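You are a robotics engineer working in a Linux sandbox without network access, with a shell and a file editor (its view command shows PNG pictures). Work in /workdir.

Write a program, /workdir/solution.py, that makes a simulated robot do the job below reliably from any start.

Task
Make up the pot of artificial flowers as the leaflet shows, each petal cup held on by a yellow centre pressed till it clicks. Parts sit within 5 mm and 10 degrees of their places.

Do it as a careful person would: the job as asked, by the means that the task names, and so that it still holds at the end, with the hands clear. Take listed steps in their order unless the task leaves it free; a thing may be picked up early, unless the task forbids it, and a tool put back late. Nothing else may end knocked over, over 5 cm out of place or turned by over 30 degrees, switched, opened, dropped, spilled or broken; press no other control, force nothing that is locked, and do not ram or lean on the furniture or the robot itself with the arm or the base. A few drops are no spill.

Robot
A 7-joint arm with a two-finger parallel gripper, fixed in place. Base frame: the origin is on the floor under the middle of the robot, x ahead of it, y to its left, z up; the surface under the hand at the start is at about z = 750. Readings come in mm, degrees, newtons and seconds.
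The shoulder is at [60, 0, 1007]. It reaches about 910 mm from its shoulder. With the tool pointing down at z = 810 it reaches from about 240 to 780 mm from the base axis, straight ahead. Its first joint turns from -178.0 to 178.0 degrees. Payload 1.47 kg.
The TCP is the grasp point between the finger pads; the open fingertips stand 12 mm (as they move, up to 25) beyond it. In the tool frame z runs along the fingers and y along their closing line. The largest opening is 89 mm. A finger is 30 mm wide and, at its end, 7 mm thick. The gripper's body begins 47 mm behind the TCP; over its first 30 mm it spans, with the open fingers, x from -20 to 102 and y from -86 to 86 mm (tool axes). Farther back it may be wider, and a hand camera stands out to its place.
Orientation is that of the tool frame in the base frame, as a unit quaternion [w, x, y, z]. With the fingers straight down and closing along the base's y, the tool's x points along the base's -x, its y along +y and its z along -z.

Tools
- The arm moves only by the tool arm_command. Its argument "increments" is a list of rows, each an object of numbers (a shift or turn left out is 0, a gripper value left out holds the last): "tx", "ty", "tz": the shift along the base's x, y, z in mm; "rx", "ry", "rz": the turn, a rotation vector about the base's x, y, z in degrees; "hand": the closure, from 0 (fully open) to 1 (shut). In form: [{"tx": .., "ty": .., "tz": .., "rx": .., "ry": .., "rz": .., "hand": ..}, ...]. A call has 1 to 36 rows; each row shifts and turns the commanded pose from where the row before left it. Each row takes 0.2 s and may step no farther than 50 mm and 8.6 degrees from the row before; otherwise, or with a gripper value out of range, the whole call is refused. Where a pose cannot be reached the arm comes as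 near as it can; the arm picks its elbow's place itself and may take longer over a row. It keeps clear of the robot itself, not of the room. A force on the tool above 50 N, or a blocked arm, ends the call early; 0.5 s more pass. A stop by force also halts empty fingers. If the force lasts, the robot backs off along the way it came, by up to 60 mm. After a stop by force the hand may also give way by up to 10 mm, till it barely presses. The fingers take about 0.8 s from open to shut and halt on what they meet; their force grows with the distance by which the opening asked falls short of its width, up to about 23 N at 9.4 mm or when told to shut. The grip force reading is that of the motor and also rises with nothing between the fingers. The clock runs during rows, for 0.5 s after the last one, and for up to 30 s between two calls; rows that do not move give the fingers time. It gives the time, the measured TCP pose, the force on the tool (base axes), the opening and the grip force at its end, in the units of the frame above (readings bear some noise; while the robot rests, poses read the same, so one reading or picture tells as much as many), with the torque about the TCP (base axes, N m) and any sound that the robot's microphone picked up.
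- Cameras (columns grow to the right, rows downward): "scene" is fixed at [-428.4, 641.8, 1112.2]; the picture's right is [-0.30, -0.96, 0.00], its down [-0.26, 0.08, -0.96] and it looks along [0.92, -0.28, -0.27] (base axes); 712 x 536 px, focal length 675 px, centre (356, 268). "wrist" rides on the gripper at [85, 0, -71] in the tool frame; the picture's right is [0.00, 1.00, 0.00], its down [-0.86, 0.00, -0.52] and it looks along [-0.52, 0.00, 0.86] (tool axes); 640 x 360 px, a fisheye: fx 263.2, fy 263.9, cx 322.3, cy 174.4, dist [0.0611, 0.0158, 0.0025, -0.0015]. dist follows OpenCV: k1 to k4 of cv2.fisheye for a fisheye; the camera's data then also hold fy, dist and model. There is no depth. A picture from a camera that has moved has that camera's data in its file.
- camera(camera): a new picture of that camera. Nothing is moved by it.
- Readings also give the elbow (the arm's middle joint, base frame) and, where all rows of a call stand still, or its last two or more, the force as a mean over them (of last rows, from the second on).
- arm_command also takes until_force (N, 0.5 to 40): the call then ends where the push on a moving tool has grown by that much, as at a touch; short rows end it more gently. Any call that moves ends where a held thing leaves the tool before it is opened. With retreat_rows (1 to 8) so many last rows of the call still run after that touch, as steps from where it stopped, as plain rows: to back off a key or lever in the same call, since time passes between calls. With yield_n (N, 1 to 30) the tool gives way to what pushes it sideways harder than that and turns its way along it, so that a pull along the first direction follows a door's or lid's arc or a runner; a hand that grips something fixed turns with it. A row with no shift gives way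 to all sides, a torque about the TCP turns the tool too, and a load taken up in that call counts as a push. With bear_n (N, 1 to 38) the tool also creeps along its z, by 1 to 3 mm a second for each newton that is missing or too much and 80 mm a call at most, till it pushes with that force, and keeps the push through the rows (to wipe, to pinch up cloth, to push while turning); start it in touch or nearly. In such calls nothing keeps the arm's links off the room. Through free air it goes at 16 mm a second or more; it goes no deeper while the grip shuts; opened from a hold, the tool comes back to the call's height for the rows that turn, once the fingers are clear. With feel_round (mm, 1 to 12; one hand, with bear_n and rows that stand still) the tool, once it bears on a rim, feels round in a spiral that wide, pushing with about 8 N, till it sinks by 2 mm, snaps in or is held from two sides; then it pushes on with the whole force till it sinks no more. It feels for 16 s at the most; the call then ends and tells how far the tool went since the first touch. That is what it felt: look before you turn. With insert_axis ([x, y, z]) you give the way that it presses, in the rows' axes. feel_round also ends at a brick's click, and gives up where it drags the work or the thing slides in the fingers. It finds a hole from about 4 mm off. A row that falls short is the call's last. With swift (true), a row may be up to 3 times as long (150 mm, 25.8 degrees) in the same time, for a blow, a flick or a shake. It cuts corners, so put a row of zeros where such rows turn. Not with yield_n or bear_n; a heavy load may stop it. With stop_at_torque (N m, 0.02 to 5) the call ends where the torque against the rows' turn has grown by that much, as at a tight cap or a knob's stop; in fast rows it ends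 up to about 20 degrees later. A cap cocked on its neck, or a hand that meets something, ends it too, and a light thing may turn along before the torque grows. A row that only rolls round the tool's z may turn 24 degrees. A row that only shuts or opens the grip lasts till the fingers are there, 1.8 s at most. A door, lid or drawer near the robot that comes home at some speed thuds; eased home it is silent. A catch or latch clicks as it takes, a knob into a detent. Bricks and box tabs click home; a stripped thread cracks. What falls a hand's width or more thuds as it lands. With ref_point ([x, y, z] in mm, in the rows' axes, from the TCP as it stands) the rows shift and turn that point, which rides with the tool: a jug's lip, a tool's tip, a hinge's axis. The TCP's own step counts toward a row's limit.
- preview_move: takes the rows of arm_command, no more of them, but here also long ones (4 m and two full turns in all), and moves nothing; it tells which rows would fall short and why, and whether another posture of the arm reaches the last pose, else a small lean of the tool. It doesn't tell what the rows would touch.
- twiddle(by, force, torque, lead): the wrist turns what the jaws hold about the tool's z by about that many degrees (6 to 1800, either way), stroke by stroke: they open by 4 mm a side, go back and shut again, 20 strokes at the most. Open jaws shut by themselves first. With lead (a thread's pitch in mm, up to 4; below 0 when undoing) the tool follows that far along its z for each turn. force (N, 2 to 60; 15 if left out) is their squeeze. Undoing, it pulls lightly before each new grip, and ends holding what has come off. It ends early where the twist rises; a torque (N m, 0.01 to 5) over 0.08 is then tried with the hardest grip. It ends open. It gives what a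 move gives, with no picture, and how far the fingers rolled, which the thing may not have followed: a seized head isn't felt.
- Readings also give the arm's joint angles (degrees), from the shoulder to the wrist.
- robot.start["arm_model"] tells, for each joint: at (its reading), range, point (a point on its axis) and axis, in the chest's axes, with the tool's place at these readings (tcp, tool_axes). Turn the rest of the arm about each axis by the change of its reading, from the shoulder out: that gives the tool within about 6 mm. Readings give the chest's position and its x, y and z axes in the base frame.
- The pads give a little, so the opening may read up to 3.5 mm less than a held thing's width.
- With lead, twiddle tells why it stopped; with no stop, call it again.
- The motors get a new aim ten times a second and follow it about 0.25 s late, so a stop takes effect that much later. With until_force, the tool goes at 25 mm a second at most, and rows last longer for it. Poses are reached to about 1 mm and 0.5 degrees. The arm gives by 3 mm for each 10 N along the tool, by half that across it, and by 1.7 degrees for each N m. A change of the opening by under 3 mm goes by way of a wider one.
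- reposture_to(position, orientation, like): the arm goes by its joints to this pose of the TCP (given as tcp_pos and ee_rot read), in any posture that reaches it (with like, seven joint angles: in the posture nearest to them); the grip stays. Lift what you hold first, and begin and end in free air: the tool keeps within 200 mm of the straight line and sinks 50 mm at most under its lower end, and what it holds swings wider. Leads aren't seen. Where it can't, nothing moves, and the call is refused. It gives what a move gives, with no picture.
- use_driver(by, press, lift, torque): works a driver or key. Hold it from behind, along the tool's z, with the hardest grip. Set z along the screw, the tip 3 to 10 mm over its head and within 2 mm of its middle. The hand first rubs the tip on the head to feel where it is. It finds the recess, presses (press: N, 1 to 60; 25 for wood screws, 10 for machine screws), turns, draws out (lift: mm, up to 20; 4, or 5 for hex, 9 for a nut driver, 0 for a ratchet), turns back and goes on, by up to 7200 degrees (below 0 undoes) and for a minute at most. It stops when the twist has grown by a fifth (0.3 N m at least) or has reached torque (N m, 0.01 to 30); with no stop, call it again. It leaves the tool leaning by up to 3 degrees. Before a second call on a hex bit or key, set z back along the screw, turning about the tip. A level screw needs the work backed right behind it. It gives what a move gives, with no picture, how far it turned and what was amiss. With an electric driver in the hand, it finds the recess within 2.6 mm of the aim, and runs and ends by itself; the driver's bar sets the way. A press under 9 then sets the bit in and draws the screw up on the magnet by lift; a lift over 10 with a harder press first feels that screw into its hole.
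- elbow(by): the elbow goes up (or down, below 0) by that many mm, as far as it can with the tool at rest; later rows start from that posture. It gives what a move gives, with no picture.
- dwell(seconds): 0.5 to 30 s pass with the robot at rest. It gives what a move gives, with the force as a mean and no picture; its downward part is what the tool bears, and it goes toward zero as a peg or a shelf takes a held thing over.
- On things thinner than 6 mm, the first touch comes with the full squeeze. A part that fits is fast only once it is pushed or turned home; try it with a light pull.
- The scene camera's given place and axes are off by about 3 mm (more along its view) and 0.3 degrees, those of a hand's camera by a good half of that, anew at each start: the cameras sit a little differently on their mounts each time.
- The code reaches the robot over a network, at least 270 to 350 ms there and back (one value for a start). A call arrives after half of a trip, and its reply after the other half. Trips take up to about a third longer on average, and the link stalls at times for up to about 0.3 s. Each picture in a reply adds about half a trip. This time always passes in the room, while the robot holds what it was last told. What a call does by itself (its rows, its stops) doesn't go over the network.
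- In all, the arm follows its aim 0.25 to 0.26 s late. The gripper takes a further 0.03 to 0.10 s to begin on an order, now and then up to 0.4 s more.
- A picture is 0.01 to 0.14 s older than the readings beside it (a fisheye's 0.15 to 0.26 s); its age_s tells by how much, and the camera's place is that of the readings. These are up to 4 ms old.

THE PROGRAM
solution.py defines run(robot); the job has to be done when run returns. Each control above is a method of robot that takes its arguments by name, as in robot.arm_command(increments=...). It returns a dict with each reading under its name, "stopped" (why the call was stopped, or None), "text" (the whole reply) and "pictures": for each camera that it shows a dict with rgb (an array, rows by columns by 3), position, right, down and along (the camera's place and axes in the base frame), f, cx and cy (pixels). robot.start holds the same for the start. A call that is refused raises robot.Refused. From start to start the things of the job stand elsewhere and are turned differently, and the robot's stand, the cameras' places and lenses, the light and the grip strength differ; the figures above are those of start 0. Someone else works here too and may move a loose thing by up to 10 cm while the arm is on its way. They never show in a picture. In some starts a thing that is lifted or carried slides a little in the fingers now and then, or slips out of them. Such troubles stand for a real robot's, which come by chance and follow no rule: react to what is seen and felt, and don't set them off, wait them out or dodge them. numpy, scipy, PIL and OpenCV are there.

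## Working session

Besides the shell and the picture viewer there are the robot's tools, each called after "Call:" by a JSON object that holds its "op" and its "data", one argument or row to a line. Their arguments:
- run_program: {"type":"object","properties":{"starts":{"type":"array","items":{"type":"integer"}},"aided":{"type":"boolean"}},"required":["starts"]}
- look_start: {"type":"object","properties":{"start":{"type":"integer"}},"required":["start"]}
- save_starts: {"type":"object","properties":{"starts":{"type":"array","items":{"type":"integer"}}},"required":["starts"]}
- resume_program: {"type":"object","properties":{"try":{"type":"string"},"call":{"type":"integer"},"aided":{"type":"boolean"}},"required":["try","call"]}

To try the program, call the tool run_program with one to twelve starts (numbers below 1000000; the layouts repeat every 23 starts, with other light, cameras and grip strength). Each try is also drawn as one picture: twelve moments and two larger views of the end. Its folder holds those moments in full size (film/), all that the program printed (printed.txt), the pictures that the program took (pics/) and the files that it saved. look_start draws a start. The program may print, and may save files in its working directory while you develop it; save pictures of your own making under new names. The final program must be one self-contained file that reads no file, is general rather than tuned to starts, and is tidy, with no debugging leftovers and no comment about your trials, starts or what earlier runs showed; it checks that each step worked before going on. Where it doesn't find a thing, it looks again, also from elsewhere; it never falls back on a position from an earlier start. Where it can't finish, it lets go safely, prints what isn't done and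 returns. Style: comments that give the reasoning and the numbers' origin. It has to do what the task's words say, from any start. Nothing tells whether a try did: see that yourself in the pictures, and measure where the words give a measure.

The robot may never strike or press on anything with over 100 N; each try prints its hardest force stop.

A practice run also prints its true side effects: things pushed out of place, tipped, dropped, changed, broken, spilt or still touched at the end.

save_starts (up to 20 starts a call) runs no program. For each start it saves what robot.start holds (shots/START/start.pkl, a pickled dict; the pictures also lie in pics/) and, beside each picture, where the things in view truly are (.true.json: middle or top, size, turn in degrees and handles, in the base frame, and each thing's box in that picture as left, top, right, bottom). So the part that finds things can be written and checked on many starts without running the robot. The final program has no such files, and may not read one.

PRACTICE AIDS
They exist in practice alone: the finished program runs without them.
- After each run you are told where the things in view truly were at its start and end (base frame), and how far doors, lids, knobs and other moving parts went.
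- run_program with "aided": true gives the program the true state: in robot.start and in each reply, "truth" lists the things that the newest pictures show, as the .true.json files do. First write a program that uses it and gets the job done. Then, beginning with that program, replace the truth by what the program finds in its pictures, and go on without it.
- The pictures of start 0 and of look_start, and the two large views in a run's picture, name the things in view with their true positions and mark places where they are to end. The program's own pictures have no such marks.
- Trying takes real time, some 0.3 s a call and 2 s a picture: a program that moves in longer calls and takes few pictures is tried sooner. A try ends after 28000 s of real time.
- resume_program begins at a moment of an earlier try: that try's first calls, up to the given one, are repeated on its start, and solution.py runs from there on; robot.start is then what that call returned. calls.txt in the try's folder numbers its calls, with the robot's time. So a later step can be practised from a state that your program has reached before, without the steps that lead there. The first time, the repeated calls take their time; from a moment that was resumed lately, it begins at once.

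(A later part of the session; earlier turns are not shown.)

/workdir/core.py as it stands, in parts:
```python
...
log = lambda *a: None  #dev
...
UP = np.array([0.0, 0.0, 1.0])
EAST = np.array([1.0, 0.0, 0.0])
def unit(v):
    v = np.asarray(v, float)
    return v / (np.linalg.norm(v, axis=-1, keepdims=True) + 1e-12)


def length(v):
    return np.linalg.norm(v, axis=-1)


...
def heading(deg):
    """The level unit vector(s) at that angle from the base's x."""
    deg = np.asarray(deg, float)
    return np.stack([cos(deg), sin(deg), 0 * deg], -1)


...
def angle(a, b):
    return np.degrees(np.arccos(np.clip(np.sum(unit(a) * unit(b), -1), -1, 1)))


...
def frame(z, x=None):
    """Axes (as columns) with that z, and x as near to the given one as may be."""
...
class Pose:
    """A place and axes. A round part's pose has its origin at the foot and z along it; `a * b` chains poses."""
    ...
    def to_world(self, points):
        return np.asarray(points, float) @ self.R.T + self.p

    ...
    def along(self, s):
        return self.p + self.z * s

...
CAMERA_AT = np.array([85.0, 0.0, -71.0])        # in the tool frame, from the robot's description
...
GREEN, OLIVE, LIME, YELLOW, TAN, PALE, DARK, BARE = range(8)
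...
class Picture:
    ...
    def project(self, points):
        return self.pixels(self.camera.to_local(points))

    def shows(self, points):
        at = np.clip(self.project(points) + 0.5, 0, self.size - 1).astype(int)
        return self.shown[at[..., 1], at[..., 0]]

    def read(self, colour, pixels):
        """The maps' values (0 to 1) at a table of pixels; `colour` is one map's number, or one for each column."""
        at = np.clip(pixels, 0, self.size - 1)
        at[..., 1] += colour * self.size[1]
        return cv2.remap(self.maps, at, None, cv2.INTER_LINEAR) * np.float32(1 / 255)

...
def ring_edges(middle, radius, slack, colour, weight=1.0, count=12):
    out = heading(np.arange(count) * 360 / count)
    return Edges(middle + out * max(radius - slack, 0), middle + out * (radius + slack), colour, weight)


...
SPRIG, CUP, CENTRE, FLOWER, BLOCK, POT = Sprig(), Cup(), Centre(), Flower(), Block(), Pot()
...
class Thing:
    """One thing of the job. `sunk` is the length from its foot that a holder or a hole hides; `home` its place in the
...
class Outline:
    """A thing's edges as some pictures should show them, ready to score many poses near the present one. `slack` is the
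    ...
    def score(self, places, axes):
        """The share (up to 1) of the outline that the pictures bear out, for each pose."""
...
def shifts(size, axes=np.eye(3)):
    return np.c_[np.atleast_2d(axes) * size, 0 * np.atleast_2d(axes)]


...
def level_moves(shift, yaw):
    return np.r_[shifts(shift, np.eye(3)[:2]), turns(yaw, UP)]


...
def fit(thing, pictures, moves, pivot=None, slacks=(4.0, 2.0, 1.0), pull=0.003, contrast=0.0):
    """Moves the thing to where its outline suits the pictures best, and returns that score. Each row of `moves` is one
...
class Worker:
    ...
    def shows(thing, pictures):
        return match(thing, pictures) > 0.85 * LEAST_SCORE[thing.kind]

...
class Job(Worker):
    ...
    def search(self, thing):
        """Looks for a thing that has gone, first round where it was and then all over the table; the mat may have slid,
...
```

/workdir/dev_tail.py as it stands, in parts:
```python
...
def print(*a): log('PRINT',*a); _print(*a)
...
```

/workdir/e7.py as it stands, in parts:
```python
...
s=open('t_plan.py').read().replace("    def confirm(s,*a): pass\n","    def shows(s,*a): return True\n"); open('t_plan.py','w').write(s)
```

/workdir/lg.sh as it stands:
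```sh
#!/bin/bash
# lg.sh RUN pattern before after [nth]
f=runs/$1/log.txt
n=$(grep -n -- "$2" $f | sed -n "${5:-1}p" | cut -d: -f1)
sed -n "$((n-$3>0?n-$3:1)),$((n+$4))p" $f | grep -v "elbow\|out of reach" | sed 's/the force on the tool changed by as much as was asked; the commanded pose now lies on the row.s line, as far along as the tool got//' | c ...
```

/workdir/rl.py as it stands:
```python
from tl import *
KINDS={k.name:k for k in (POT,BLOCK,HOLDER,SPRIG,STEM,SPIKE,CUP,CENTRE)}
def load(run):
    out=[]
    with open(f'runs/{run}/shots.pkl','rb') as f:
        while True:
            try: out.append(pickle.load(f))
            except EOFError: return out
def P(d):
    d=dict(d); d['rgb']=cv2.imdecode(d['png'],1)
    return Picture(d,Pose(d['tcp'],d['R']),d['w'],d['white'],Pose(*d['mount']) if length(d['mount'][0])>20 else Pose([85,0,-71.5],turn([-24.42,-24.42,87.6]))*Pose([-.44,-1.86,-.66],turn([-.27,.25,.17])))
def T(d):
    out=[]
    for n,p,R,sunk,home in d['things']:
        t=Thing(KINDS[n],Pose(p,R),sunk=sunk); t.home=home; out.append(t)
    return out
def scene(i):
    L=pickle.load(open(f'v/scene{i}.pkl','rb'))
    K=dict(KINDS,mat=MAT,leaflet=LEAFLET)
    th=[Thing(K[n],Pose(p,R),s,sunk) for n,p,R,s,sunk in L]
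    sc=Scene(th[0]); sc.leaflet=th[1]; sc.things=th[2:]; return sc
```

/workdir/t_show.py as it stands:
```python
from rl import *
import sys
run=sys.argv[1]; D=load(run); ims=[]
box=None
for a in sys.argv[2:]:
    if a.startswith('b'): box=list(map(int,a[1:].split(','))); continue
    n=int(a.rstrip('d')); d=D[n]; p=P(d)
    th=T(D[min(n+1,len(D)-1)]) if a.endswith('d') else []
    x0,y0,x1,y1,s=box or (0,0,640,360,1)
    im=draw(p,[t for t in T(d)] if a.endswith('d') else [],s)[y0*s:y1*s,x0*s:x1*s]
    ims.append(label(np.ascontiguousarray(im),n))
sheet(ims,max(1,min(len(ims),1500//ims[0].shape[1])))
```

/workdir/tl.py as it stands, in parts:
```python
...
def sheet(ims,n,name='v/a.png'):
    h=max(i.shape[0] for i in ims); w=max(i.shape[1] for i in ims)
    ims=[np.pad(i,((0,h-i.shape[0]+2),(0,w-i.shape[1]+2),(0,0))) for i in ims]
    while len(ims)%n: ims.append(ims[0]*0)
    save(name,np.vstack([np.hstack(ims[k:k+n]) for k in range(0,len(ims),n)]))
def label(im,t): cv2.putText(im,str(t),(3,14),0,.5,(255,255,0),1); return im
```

View /workdir/v/a.png

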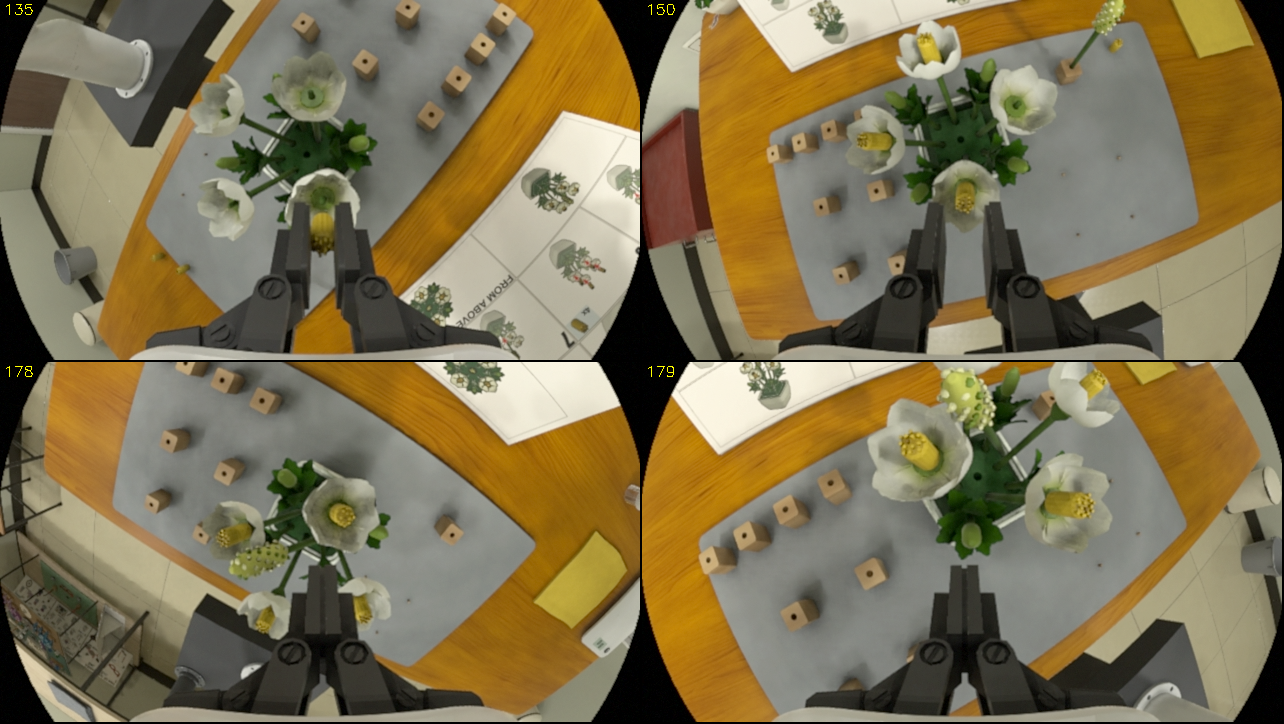

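```bash
cd /workdir && cat > t_tr.py <<'E'
from rl import *
import sys
D=load(sys.argv[1]); name=sys.argv[2]; last=None
for n,d in enumerate(D):
    for t in d['truth'] or []:
        if name in str(t.get('name')):
            m=np.r_[t['centre'],t.get('tilt',0)]
            if last is None or length(m-last)>1.8: print(n,m,end=' | ')
            last=m
print()
E
python t_tr.py 027_start7 block; for s in 0 2 7 14; do python t_tr.py 027_start$s spike; grep "INJECT bud" runs/027_start$s/log.txt; done; W=150 ./lg.sh 027_start21 "INJECT flower" 0 50 | grep -v "stock\|== \|fetch\|shift"
```

```text
0 [336. 138. 775.   0.] | 18 [336. 138. 800.   0.] | 19 [474. 159. 920.   5.] | 20 [509. 105. 852.   0.] | 21 [509. 107. 819.   0.] | 45 [508. 108. 819.   0.] | 203 [508. 108. 822.   7.] | 
0 [581. 369. 848.   0.] | 143 [556. 344. 897.   0.] | 144 [479. 384. 839.  21.] | 
c499 p143 INJECT bud spike 7 [452.3 400.4 1137.0] 0.20
0 [ 564. -168.  848.    0.] | 208 [ 539. -167.  897.    0.] | 209 [485. -11. 865.  68.] | 
c746 p208 INJECT bud spike 10 [503.0 -9.3 1144.0] 0.00
0 [568. -53. 848.   0.] | 177 [569. -77. 896.   0.] | 178 [516. 108. 897.  28.] | 203 [493. 158. 826. 141.] | 
c709 p177 INJECT bud spike 12 [507.5 108.3 1143.6] 0.00
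0 [ 569. -220.  848.    0.] | 151 [ 569. -245.  897.    0.] | 152 [ 565. -160.  838.   22.] | 
c505 p151 INJECT bud spike 8 [574.6 -139.9 1127.1] 0.20
c551 p137 INJECT flower centre 0 True [635.8 42.9 889.4]
c552 p137    >> (heard: thud)
c554 p137 PRINT Setback: it slipped out of the fingers.
c560 p140 search <centre [648.0 43.5 756.0] t90.0 b179 s0.97>
c566 p142 inspect <centre [647.2 44.0 757.3] t90.0 b-179 s0.78> moved [-0.8 0.5 1.3] scores (0.72 0.85)
c569 p143 pregrasp <centre [647.2 44.0 757.3] t90.0 b-179 s0.78> scores (0.72 0.85 0.81)
c570 p143 met (12 -90 10 4.50 8) [1.0 -0.0 -2.3] [0.7 -0.1 -0.1]
c571 p143 PRINT Setback: a finger met something on its way to the flower centre.
c579 p145 inspect <centre [647.4 43.6 757.0] t90.0 b-180 s0.78> moved [-0.3 -0.2 -0.6] scores (0.77 0.79)
c579 p145 nudge 11.15 [-5.7 30.5 12.5] [-0.0 1.0 0.0] 40.00 2.14
c593 p147 inspect <centre [648.6 53.2 757.1] t90.0 b-180 s0.82> moved [1.2 9.5 0.1] scores (0.82 0.82)
c593 p147 nudge 10.45 [2.4 30.0 12.8] [-0.0 1.0 0.0] 20.00 3.25
c606 p149 inspect <centre [649.3 68.9 757.6] t90.0 b-180 s0.00> moved [0.8 0.7 0.5] scores (0.00 0.00)
c606 p149 PRINT Setback: the flower centre is not where it was taken to be.
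c616 p152 search <centre [648.1 93.9 757.3] t90.0 b-2 s0.74>
c623 p154 inspect <centre [648.4 93.6 757.9] t90.0 b179 s0.85> moved [1.4 -0.4 0.6] scores (0.87 0.83)
c627 p155 pregrasp <centre [648.4 93.6 757.9] t90.0 b179 s0.85> scores (0.87 0.83 0.82)
c632 p155 grasp (12 -90 10 4.50 14) width 12.40 force [0.2 -0.1 0.4] err [-0.7 -0.1 -0.5]
c639 p155 put down flower centre [397.3 -311.7 763.5] 90.00 at [0.3 1.2 2.5] True
c647 p157 inspect <centre [385.1 -318.6 762.4] t0.0 b0 s0.91> moved [-1.9 -0.8 -1.6] scores (0.92 0.90)
c651 p159 inspect <centre [385.6 -318.8 764.7] t90.0 b30 s0.94> moved [0.1 -0.5 2.8] scores (0.89 0.98)
c657 p161 inspect <centre [384.7 -319.0 762.6] t0.0 b0 s0.91> moved [-0.4 0.1 -2.7] scores (0.88 0.94)
c660 p162 pregrasp <centre [384.7 -319.0 762.6] t0.0 b0 s0.91> scores (0.88 0.94 0.66)
c663 p162 grasp (20 -15 -8 3.50 14) width 9.90 force [0.1 -1.3 2.2] err [-0.4 -0.2 1.0]
c665 p162 PRINT Setback: the fingers missed the flower centre.
c669 p164 inspect <centre [385.7 -318.1 764.7] t90.0 b29 s0.97> moved [0.6 0.7 2.4] scores (0.96 0.98)
c674 p166 inspect <centre [385.0 -318.0 764.3] t90.0 b-151 s0.90> moved [0.1 0.5 -0.3] scores (0.94 0.86)
c677 p167 pregrasp <centre [385.0 -318.0 764.3] t90.0 b-151 s0.90> scores (0.94 0.86 0.96)
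c680 p167 grasp (20 28 -11.50 4 14) width 12.00 force [0.8 0.0 -0.2] err [-0.2 -0.2 0.5]
c684 p167 put down flower centre [435.1 -246.5 759.5] 0.00 at [-0.6 0.7 0.2] True
c691 p169 inspect <centre [435.6 -246.4 770.5] t0.0 b0 s0.97> moved [0.5 0.0 -1.5] scores (0.99 0.84)
c694 p170 pregrasp <centre [435.6 -246.4 770.5] t0.0 b0 s0.97> scores (0.99 0.84 0.91)
c697 p170 grasp (20 -15 -8 3.50 14) width 12.00 force [1.0 -0.2 0.0] err [0.1 -0.3 0.5]
```

```bash
cd /workdir && python t_show.py 027_start21 b270,85,370,175,3 156 157 158 159 163 164 165 166 167 168 169 170; grep "centre" runs/027_start6/log.txt | grep -v "fetch\|==\|pregr\|held\|check" | cut -c1-125 | sed -n 1,42p
```

```text
c18 p8 stock <pot [402.8 388.3 791.0] t0.0 b45 s0.99> <block [264.4 311.7 775.0] t0.0 b13 s0.92> <holder [233.9 523.0 774.5] 
c415 p119 inspect <centre [634.2 200.2 770.5] t0.0 b0 s0.98> moved [0.4 0.2 0.0] scores (0.97 0.99)
c437 p124 search <centre [651.2 223.6 763.5] t90.0 b77 s0.99>
c443 p126 inspect <centre [547.3 137.5 770.5] t0.0 b0 s0.99> moved [0.2 0.5 0.0] scores (1.00 0.99)
c467 p130 push flower centre foot [-1.1 0.3 1.4] force [-0.7 0.0 -1.6] True (heard: snap)
c477 p133 inspect <centre [536.1 83.5 770.5] t0.0 b0 s0.97> moved [0.6 0.5 0.0] scores (0.97 0.97)
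c497 p137 push flower centre foot [-1.9 -0.2 1.2] force [1.9 0.1 -0.9] True (heard: snap)
c505 p140 inspect <centre [683.7 193.2 756.8] t90.0 b130 s0.70> moved [2.7 -1.1 -3.2] scores (0.61 0.84)
c516 p141 put down flower centre [510.7 183.6 763.5] 90.00 at [-0.1 0.7 -0.1] True
c523 p143 inspect <centre [518.4 171.7 765.0] t90.0 b122 s0.90> moved [1.3 -2.3 1.5] scores (0.92 0.89)
c532 p144 put down flower centre [408.5 216.4 763.5] 90.00 at [-0.0 0.5 1.6] True
c540 p146 inspect <centre [398.8 224.6 765.1] t90.0 b139 s0.93> moved [-0.2 0.1 1.6] scores (0.90 0.96)
c553 p147 put down flower centre [458.3 198.8 759.5] 0.00 at [0.2 -0.2 -1.3] True
c560 p149 inspect <centre [459.2 199.6 770.5] t0.0 b0 s0.99> moved [0.9 0.8 -1.5] scores (0.97 1.00)
c586 p153 push flower centre foot [0.0 -0.6 1.5] force [-0.1 0.0 -1.0] True (heard: snap)
c595 p156 inspect <centre [650.5 223.4 764.9] t90.0 b78 s0.88> moved [-0.6 -0.3 1.4] scores (0.82 0.96)
c606 p157 put down flower centre [518.0 185.7 763.5] 90.00 at [0.3 -0.3 1.4] True
c613 p159 inspect <centre [516.8 172.7 764.4] t90.0 b-91 s0.91> moved [-0.8 -0.5 0.9] scores (0.92 0.91)
c625 p160 put down flower centre [458.3 198.8 759.5] 0.00 at [-0.6 1.0 -1.1] True
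c632 p162 inspect <centre [457.5 200.2 770.5] t0.0 b0 s0.99> moved [-0.9 1.4 -1.5] scores (0.98 0.99)
c652 p166 push flower centre foot [-2.1 -0.5 0.6] force [1.0 -0.0 -1.6] True (heard: snap)
```

View /workdir/v/a.png

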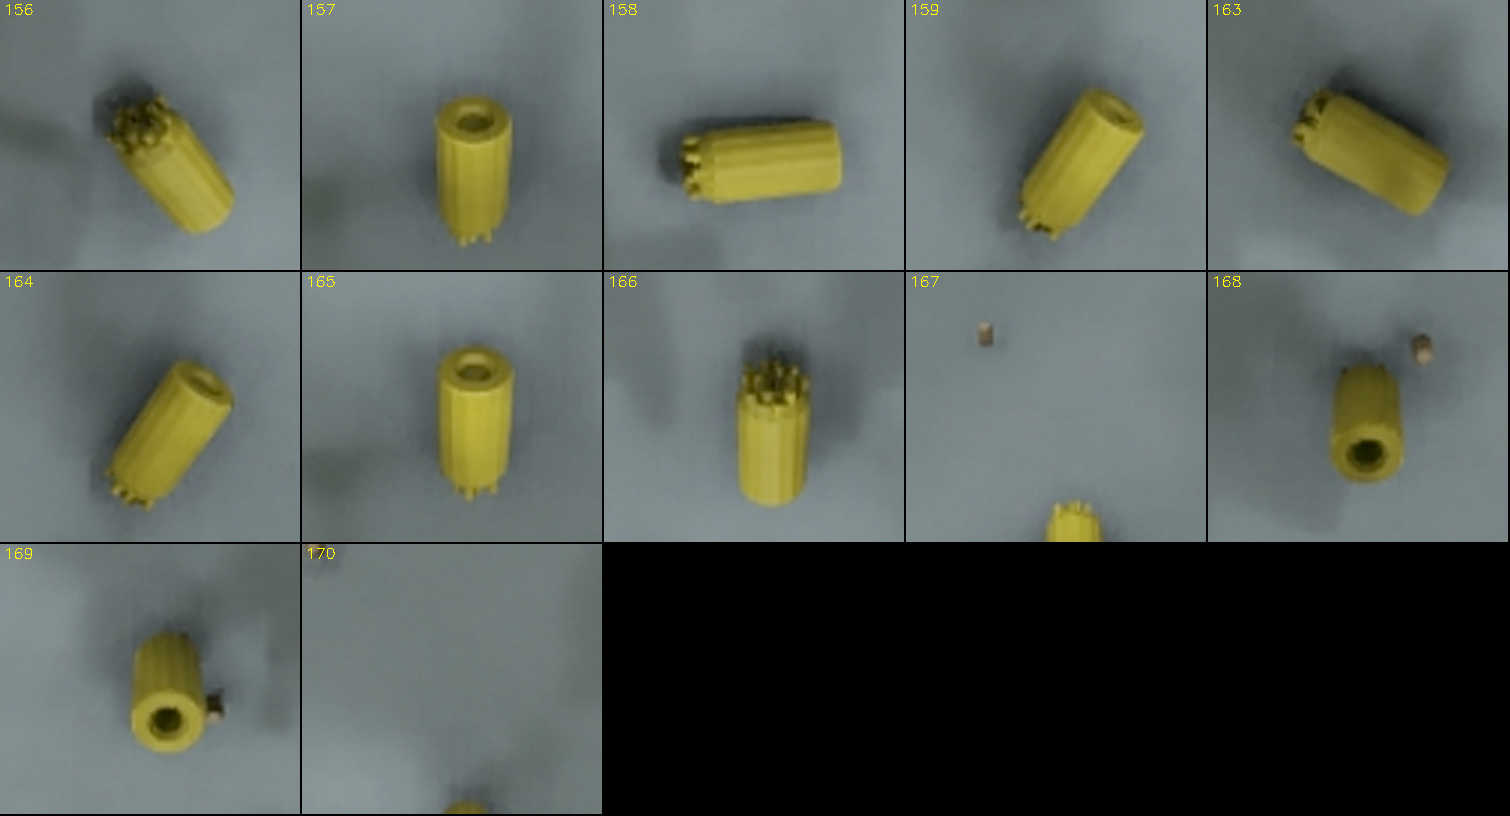

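```bash
cd /workdir && sed -n 1,133p src/b_picture.py
```

```text
# ---------------------------------------------------------------------------------------------------------- the hand

FULL_OPENING = 88.9
CAMERA_AT = np.array([85.0, 0.0, -71.0])        # in the tool frame, from the robot's description
WRIST_LENGTH = 250.0                            # about how far the wrist's joints lie behind the TCP
CAMERA_PITCH = 31.1                             # its view leans this far from the tool's z, toward the fingers


def tip_reach(opening):
    """How far the fingertips stand beyond the TCP: they swing on 55 mm links, from 12 (open) to 25 (shut)."""
    return np.sqrt(55.0 ** 2 - (opening / 2 - 9.0) ** 2) - 30.0


def hand_boxes(opening):
    """The half of the hand at y >= 0, as boxes [low corner, high corner] in the tool frame. Pad, finger, knuckle and
    links are as the hand's camera shows them; body, camera and wrist as the scene camera does."""
    y, z = opening / 2, tip_reach(opening)
    return np.array([
        [[-16, y, z - 48], [16, y + 7, z]],
        [[-9, y + 7, z - 48], [9, y + 14, z - 11]],
        [[-13, y + 5, z - 55], [13, y + 20, z - 41]],
        [[-10, y, z - 70], [10, y + 34, z - 52]],
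        [[-10, 0, z - 90], [10, y + 48, z - 63]],
        [[-27, 0, -77], [27, 53, -47]],
        [[-38, 0, -150], [38, 53, -70]],
        [[-58, 0, -125], [-33, 30, -84]],
        [[72, 0, -108], [114, 18, -62]],
        [[36, 0, -138], [100, 12, -95]],
        [[-50, 0, -330], [50, 50, -150]]], float)


def box_corners(boxes):
    """The corners of each box and of its mirror image across the closing plane: (2 x boxes, 8, 3)."""
    high = np.array(list(np.ndindex(2, 2, 2)), bool)
    corners = np.where(high, boxes[:, None, 1], boxes[:, None, 0])
    return np.concatenate([corners, corners * [1, -1, 1]])


# ---------------------------------------------------------------------------------------------------------- pictures

GREEN, OLIVE, LIME, YELLOW, TAN, PALE, DARK, BARE = range(8)


def band(value, low, high, soft):
    return ramp(value, low - soft, low + soft) * ramp(value, high + soft, high - soft)


class Picture:
    """A picture of the hand's fisheye camera, as soft maps (0 to 255) of the colours that tell the things apart."""

    def __init__(self, data, tool, opening, white, mount):
        self.rgb = data["rgb"]
        self.tool = tool
        self.camera = tool * mount
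        self.focal = np.array([data["f"], data["fy"]], np.float32)
        self.middle = np.array([data["cx"], data["cy"]], np.float32)
        self.dist = [float(k) for k in data["dist"]]
        self.size = np.array(self.rgb.shape[1::-1], np.float32)
        self.shown = self.clear_of_hand(opening)
        self.classify(white)

    def classify(self, white):
        """With the grey mat as white, ln(red/green) and ln(blue/green) are about the same in any light: stalks
        (-0.3, -0.75), the block (-0.55, -0.7), buds and cup discs (-0.15, -0.8), the spike's head (0, -0.9), centres
        (0.2, -1.3), holders (0.25, -0.4), petals (0, -0.15), the table (0.5, below -0.65). OLIVE is the green of the
        stalks without that of the block: it goes by the ratio of the two, which blur leaves alone."""
        logs = np.log(cv2.GaussianBlur(self.rgb.astype(np.float32), (0, 0), 0.6) / np.float32(white) + 3)
        red, blue = logs[..., 0] - logs[..., 1], logs[..., 2] - logs[..., 1]
        green = ramp(red, -0.02, -0.24) * ramp(blue, -0.05, -0.3)
        maps = [green,
                green * ramp(blue / np.minimum(red, -0.02), 1.45, 2.05),
                band(red, -0.27, 0.09, 0.05) * ramp(blue, -0.25, -0.65),
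                band(red, 0.09, 0.34, 0.07) * ramp(blue, -0.35, -1.0),
                band(red, 0.13, 0.38, 0.06) * band(blue, -0.65, -0.18, 0.1),
                band(red, -0.1, 0.1, 0.04) * band(blue, -0.5, -0.055, 0.035),
                1 - logs[..., 1] / 6,
                ramp(blue, -0.7, -0.3)]
        self.maps = (np.concatenate(maps) * 255).astype(np.uint8)
        # Brightness and the two ratios, scaled so that a plain edge (0.5, 0.2 and 0.3) is a step of 20 in each.
        tones = np.dstack([logs[..., 1] * 40, red * 100 + 128, blue * 67 + 200])
        self.tones = np.clip(tones, 0, 255).astype(np.uint8)

    def clear_of_hand(self, opening):
        """Which pixels show the room: not the fingers, the gripper's body (the last 25 rows) or the lens's rim."""
        rows, columns = self.rgb.shape[:2]
        shown = np.zeros((rows, columns), np.uint8)
        cv2.circle(shown, (int(self.middle[0]), int(self.middle[1])), int(1.17 * self.focal[0]), 1, -1)
        shown[-25:] = 0
        for corners in box_corners(hand_boxes(opening)[:5]):
            outline = cv2.convexHull(self.project(self.tool.to_world(corners)))
            cv2.fillConvexPoly(shown, np.round(outline).astype(np.int32), 0)
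        return cv2.erode(shown, np.ones((3, 3), np.uint8), borderValue=0).astype(bool)

    def without(self, shapes):
        """A copy that does not show what the shapes (sets of points) cover, nor 6 pixels round them."""
        other, shown = copy.copy(self), self.shown.astype(np.uint8)
        for points in shapes:
            outline = cv2.convexHull(np.round(self.project(points)).astype(np.int32))
            cv2.fillConvexPoly(shown, outline, 0)
            cv2.polylines(shown, [outline], True, 0, 12)
        other.shown = shown > 0
        return other

    def pixels(self, local):
        """Where points, given in the camera's frame, fall in the picture (OpenCV's fisheye model)."""
        local = local.astype(np.float32)
        radius = np.hypot(local[..., 0], local[..., 1]) + 1e-6
        off = np.arctan2(radius, local[..., 2])
        square = np.minimum(off * off, 2.0)
        k1, k2, k3, k4 = self.dist
        scale = off * (1 + square * (k1 + square * (k2 + square * (k3 + square * k4)))) / radius
        return local[..., :2] * scale[..., None] * self.focal + self.middle

    def project(self, points):
        return self.pixels(self.camera.to_local(points))

    def shows(self, points):
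        at = np.clip(self.project(points) + 0.5, 0, self.size - 1).astype(int)
        return self.shown[at[..., 1], at[..., 0]]

    def read(self, colour, pixels):
        """The maps' values (0 to 1) at a table of pixels; `colour` is one map's number, or one for each column."""
        at = np.clip(pixels, 0, self.size - 1)
        at[..., 1] += colour * self.size[1]
        return cv2.remap(self.maps, at, None, cv2.INTER_LINEAR) * np.float32(1 / 255)

    def contrast(self, pixels, others):
        """How unlike two tables of pixels look, whatever their colours: 0.5 for a plain edge, 1 at the most."""
        a, b = (cv2.remap(self.tones, at, None, cv2.INTER_LINEAR).astype(np.float32) for at in (pixels, others))
        step = length(a - b)
        return step / (step + 20)
```

```bash
cd /workdir && cat > t_rough.py <<'E'
from rl import *
import glob,re
def rough(thing,views):
    out=[]
    for v in views:
        pose=Pose(thing.pose.p,frame(thing.pose.z,v.camera.p-thing.pose.p))
        r=[]
        for hs in (np.arange(19,23.6,.75),25-np.arange(19,23.6,.75)):
            pts=pose.to_world(hs[:,None,None]*UP+heading(np.arange(-40,41,20.))*4.5)
            r.append(np.abs(np.diff(v.read(DARK,v.project(pts)),axis=0)).mean()*100)
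        out.append(r)
    return np.array(out)
ims=[];S=[]
for d in sorted(glob.glob('runs/02[467]_*')):
    L=[l for l in open(d+'/log.txt') if 'inspect <centre' in l and ' t90' in l]
    if not L: continue
    D=load(d[5:])
    for l in L[:9]:
        n=int(l.split()[1][1:]); m=re.search(r'<centre \[(.*?)\] t90.0 b(\S+) s(\S+)>',l)
        if float(m[3])<.6: continue
        mid=np.array(m[1].split(),float); z=heading(float(m[2])); t=Thing(CENTRE,Pose(mid-z*12.5,frame(z,UP)))
        V=[P(D[n-1]),P(D[n])]; r=rough(t,V); v=V[1]
        S.append((d[5:].replace('_start','_'),n,r))
        c=v.project(mid).astype(int); im=cv2.resize(np.ascontiguousarray(v.rgb[max(c[1]-32,0):c[1]+32,c[0]-32:c[0]+32]),(128,128),interpolation=cv2.INTER_CUBIC)
        h=((v.project(mid+z*19)-c+32)*2).astype(int); cv2.circle(im,tuple(map(int,h)),3,(255,0,0),-1)
        ims.append((r[:,0].sum()/r.sum(),label(im,'%.2f'%(r[:,0].sum()/r.sum()))))
print(len(ims)); ims.sort(key=lambda x:x[0]); sheet([i for _,i in ims],12)
print(np.round([s for s,_ in ims],2))
E
python t_rough.py
```

```text
39
[0.14 0.17 0.21 0.23 0.3  0.31 0.32 0.32 0.34 0.35 0.36 0.36 0.38 0.38
 0.38 0.38 0.41 0.5  0.53 0.58 0.58 0.59 0.59 0.6  0.62 0.62 0.68 0.7
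 0.72 0.72 0.75 0.75 0.76 0.76 0.77 0.77 0.78 0.79 0.91]
```

View /workdir/v/a.png

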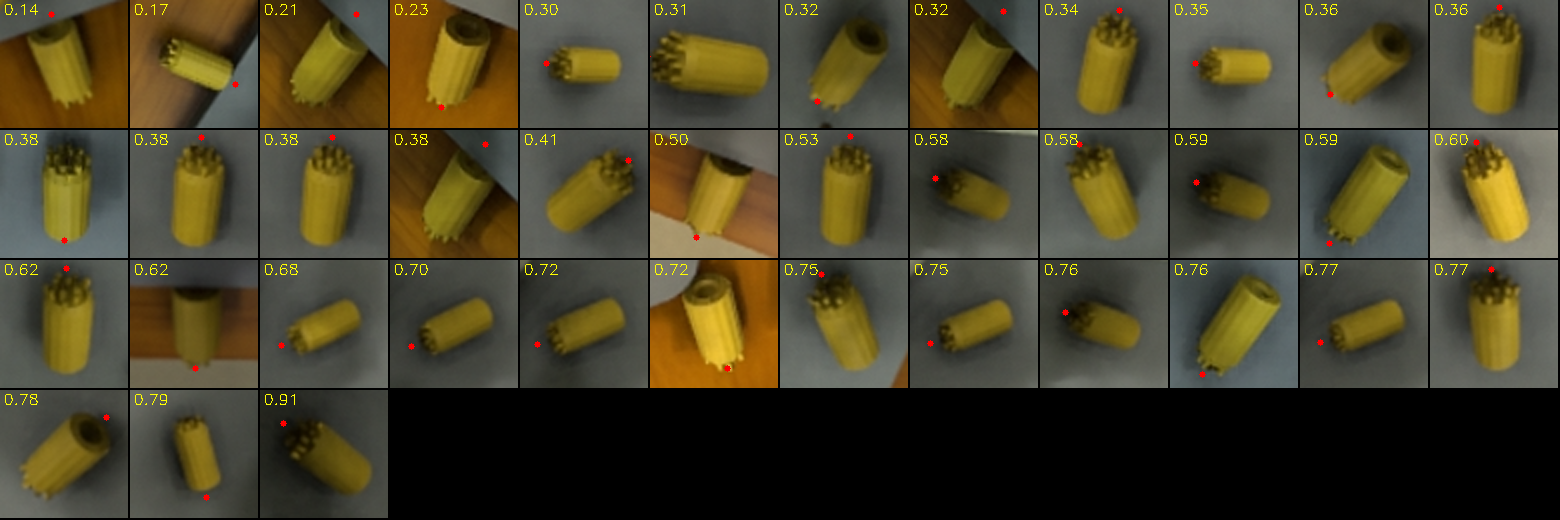

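```bash
cd /workdir && cat > t_rough.py <<'E'
from rl import *
import glob,re
if not os.path.exists('v/lying.pkl'):
  S=[]
  for d in sorted(glob.glob('runs/02[467]_*')):
    L=[l for l in open(d+'/log.txt') if 'inspect <centre' in l and ' t90' in l]
    if not L: continue
    D=load(d[5:])
    for l in L[:9]:
        n=int(l.split()[1][1:]); m=re.search(r'<centre \[(.*?)\] t90.0 b(\S+) s(\S+)>',l)
        if float(m[3])<.6: continue
        S.append((d[5:],n,np.array(m[1].split(),float),float(m[2]),[D[n-1],D[n]]))
  pickle.dump(S,open('v/lying.pkl','wb'))
S=pickle.load(open('v/lying.pkl','rb'))
def rough(v,pt,mode):
    g=np.log(v.rgb[...,1].astype(np.float32)+10)
    g=cv2.GaussianBlur(g,(0,0),.7)
    if mode==0: m=np.sqrt(cv2.cornerMinEigenVal(g,3).clip(0))
    else:
        xx,yy,xy=(cv2.Sobel(g,-1,*o) for o in ((2,0),(0,2),(1,1))); m=np.abs(xx*yy-xy*xy)
    c=v.project(pt); r=7*v.focal[0]/length(pt-v.camera.p); Y,X=np.mgrid[:360,:640]
    return m[(X-c[0])**2+(Y-c[1])**2<r*r].mean()
ims=[]
for run,n,mid,b,ds in S:
    z=heading(b); V=[P(d) for d in ds]
    R=[np.array([[rough(v,mid+z*s*10.5,mode) for s in (1,-1)] for v in V]) for mode in (0,1)]
    sc=[np.log(r[:,0]/r[:,1]).mean() for r in R]; sc2=[np.log(r[:,0].sum()/r[:,1].sum()) for r in R]; v=V[1]
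    c=v.project(mid).astype(int); im=cv2.resize(np.ascontiguousarray(v.rgb[max(c[1]-32,0):c[1]+32,c[0]-32:c[0]+32]),(128,128),interpolation=cv2.INTER_CUBIC)
    h=((v.project(mid+z*19)-c+32)*2).astype(int); cv2.circle(im,tuple(map(int,h)),3,(255,0,0),-1)
    ims.append((sc2[1],label(im,'%.1f %.1f %.1f'%(sc[0],sc[1],sc2[1]))))
ims.sort(key=lambda x:x[0]); sheet([i for _,i in ims],12)
E
sed -i '1a import os' t_rough.py; python t_rough.py
```

```text
(no output)
```

View /workdir/v/a.png

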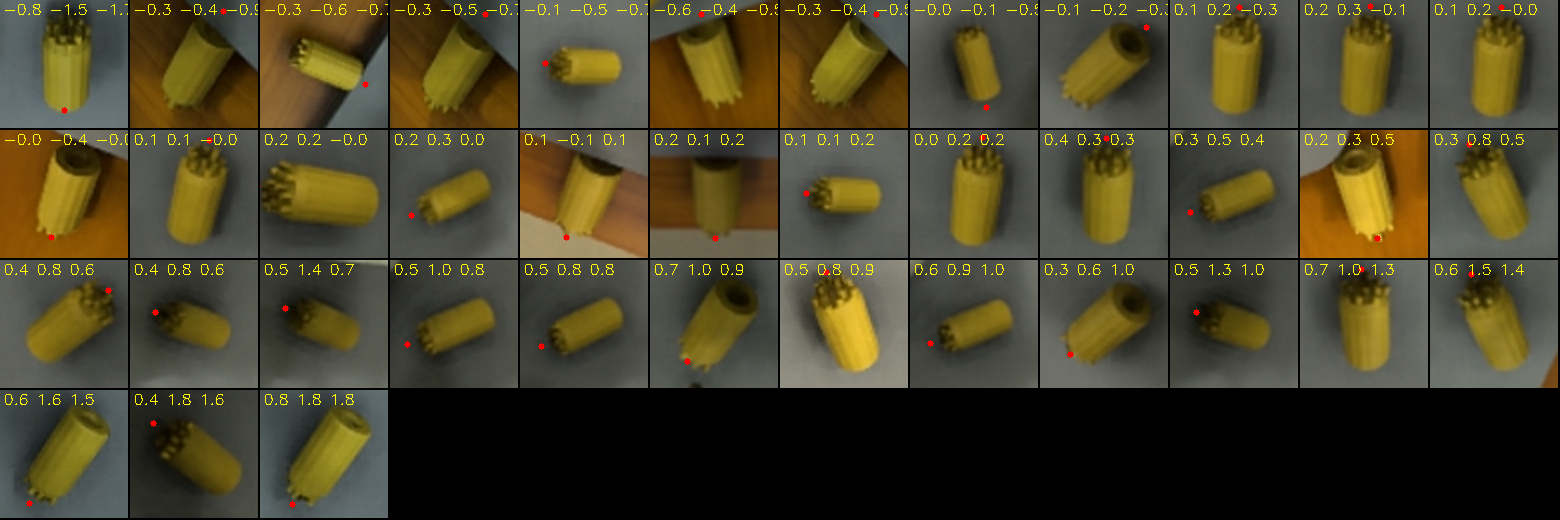

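```bash
cd /workdir && cat > t_rough2.py <<'E'
from rl import *
import glob,re,os
if not os.path.exists('v/flank.pkl'):
  S=[]
  for d in sorted(glob.glob('runs/02[467]_*')):
    if not any('<centre' in l and ' t90' in l for l in open(d+'/log.txt')): continue
    D=load(d[5:]); k=0
    for n,e in enumerate(D[:-1]):
        if e['held']: continue
        for t in T(D[n+1])+T(e):
            if t.kind is CENTRE and 80<t.tilt<100 and t.home is None:
                cam=Pose(e['tcp'],e['R']).to_world(CAMERA_AT); s=cam-t.middle
                if length(s)<215 and abs(unit(s)@t.pose.z)<.42 and k<9:
                    p=P(e)
                    if p.shows(t.middle) and fit(t,[p],level_moves(2,6))>.65: S.append((d[5:],n,t.pose.p,t.pose.R,e)); k+=1; break
  pickle.dump(S,open('v/flank.pkl','wb'))
S=pickle.load(open('v/flank.pkl','rb'))
def rough(v,pt):
    g=cv2.GaussianBlur(np.log(v.rgb[...,1].astype(np.float32)+10),(0,0),.7)
    xx,yy,xy=(cv2.Sobel(g,-1,*o) for o in ((2,0),(0,2),(1,1))); m=np.abs(xx*yy-xy*xy)
    c=v.project(pt); r=7*v.focal[0]/length(pt-v.camera.p); Y,X=np.mgrid[:360,:640]
    return m[(X-c[0])**2+(Y-c[1])**2<r*r].mean()
def prof(t,v):
    pose=Pose(t.pose.p,frame(t.pose.z,v.camera.p-t.pose.p)); r=[]
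    for hs in (np.arange(18.5,23.1,.75),25-np.arange(18.5,23.1,.75)):
        pts=pose.to_world(hs[:,None,None]*UP+heading(np.arange(-50,51,20.))*4.5)
        r.append(np.abs(np.diff(v.read(DARK,v.project(pts)),axis=0)).mean()+.001)
    return np.log(r[0]/r[1])
ims=[]
for run,n,p,R,e in S:
    t=Thing(CENTRE,Pose(p,R)); v=P(e); mid=t.pose.along(12.5); z=t.pose.z
    a=np.log(rough(v,mid+z*10.5)/rough(v,mid-z*10.5)); b=prof(t,v)
    c=v.project(mid).astype(int); im=cv2.resize(cv2.getRectSubPix(v.rgb,(64,64),tuple(map(float,c))),(128,128),interpolation=cv2.INTER_CUBIC)
    h=((v.project(mid+z*17)-c+32)*2).astype(int); cv2.circle(im,tuple(map(int,h)),3,(255,0,0),-1)
    ims.append((a,label(im,'%.1f %.1f'%(a,b))))
ims.sort(key=lambda x:x[0]); sheet([i for _,i in ims],12)
E
python t_rough2.py
```

```text
(no output)
```

View /workdir/v/a.png

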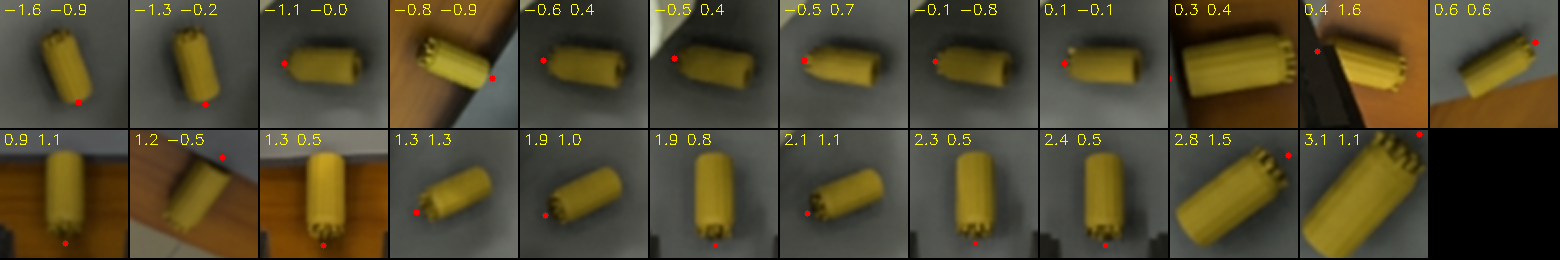

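```bash
cd /workdir && cat > t_rough3.py <<'E'
from rl import *
import glob,re,os
def rough(t,v,blur=.7,rad=3.6):
    g=cv2.GaussianBlur(np.log(v.rgb[...,1].astype(np.float32)+10),(0,0),blur)
    xx,yy,xy=(cv2.Sobel(g,-1,*o) for o in ((2,0),(0,2),(1,1))); m=np.sqrt(np.abs(xx*yy-xy*xy))
    pose=Pose(t.pose.p,frame(t.pose.z,v.camera.p-t.pose.p)); r=[]
    for hs in (np.arange(19.5,24.6,.5),25-np.arange(19.5,24.6,.5)):
        pts=pose.to_world(hs[:,None,None]*UP+heading(90)*np.linspace(-rad,rad,11)[:,None]+EAST*3)
        r.append(cv2.remap(m,v.project(pts),None,cv2.INTER_LINEAR).mean())
    return np.log(r[0]/r[1])
S=pickle.load(open('v/flank.pkl','rb')); ims=[]
for run,n,p,R,e in S:
    t=Thing(CENTRE,Pose(p,R)); v=P(e); mid=t.pose.along(12.5); z=t.pose.z; a=rough(t,v)
    c=v.project(mid).astype(int); im=cv2.resize(cv2.getRectSubPix(v.rgb,(64,64),tuple(map(float,c))),(128,128),interpolation=cv2.INTER_CUBIC)
    h=((v.project(mid+z*17)-c+32)*2).astype(int); cv2.circle(im,tuple(map(int,h)),3,(255,0,0),-1)
    ims.append((a,label(im,'%.1f @%.0f'%(a,90-angle(v.camera.p-mid,z)))))
ims.sort(key=lambda x:x[0]); sheet([i for _,i in ims],12)
if not os.path.exists('v/stand.pkl'):
  S=[]
  for d in sorted(glob.glob('runs/02[47]_*')):
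    L=[l for l in open(d+'/log.txt') if 'inspect <centre' in l and ' t0.0' in l]
    D=load(d[5:])
    for l in L:
        n=int(l.split()[1][1:]); m=re.search(r'<centre \[(.*?)\] t0.0 b(\S+) s(\S+)>',l)
        if float(m[3])>.6: S.append((d[5:],n,np.array(m[1].split(),float),[D[n-1],D[n]]))
  pickle.dump(S,open('v/stand.pkl','wb'))
class Sock(Kind):
    round=True
    def edges(s,eye,slack): return ring_edges(0*UP,2.6,min(slack,1.7),DARK)
K=Sock('s',1,0,CENTRE.balls); out=[]
for run,n,mid,ds in pickle.load(open('v/stand.pkl','rb')):
    V=[P(d) for d in ds]; t=Thing(K,Pose(mid+UP*12)); fit(t,V,shifts(.5),slacks=(3.,3.))
    o=Outline(t,V,3.); out.append((round(float(o.score(t.pose.p[None],t.pose.R[None])[0]),2),run[1:].replace('_start','_'),n))
out.sort(); print(len(out),[o[0] for o in out[::10]],out[-12:])
E
python t_rough3.py
```

```text
108 [-0.12, 0.3, 0.36, 0.38, 0.41, 0.43, 0.45, 0.47, 0.49, 0.52, 0.6] [(0.53, '24_17', 168), (0.53, '24_22', 154), (0.55, '24_11', 115), (0.57, '27_3', 136), (0.6, '24_8', 130), (0.62, '24_17', 177), (0.64, '24_12', 122), (0.97, '27_21', 195), (0.97, '27_21', 221), (0.99, '27_21', 169), (0.99, '27_21', 193), (0.99, '27_21', 219)]
```

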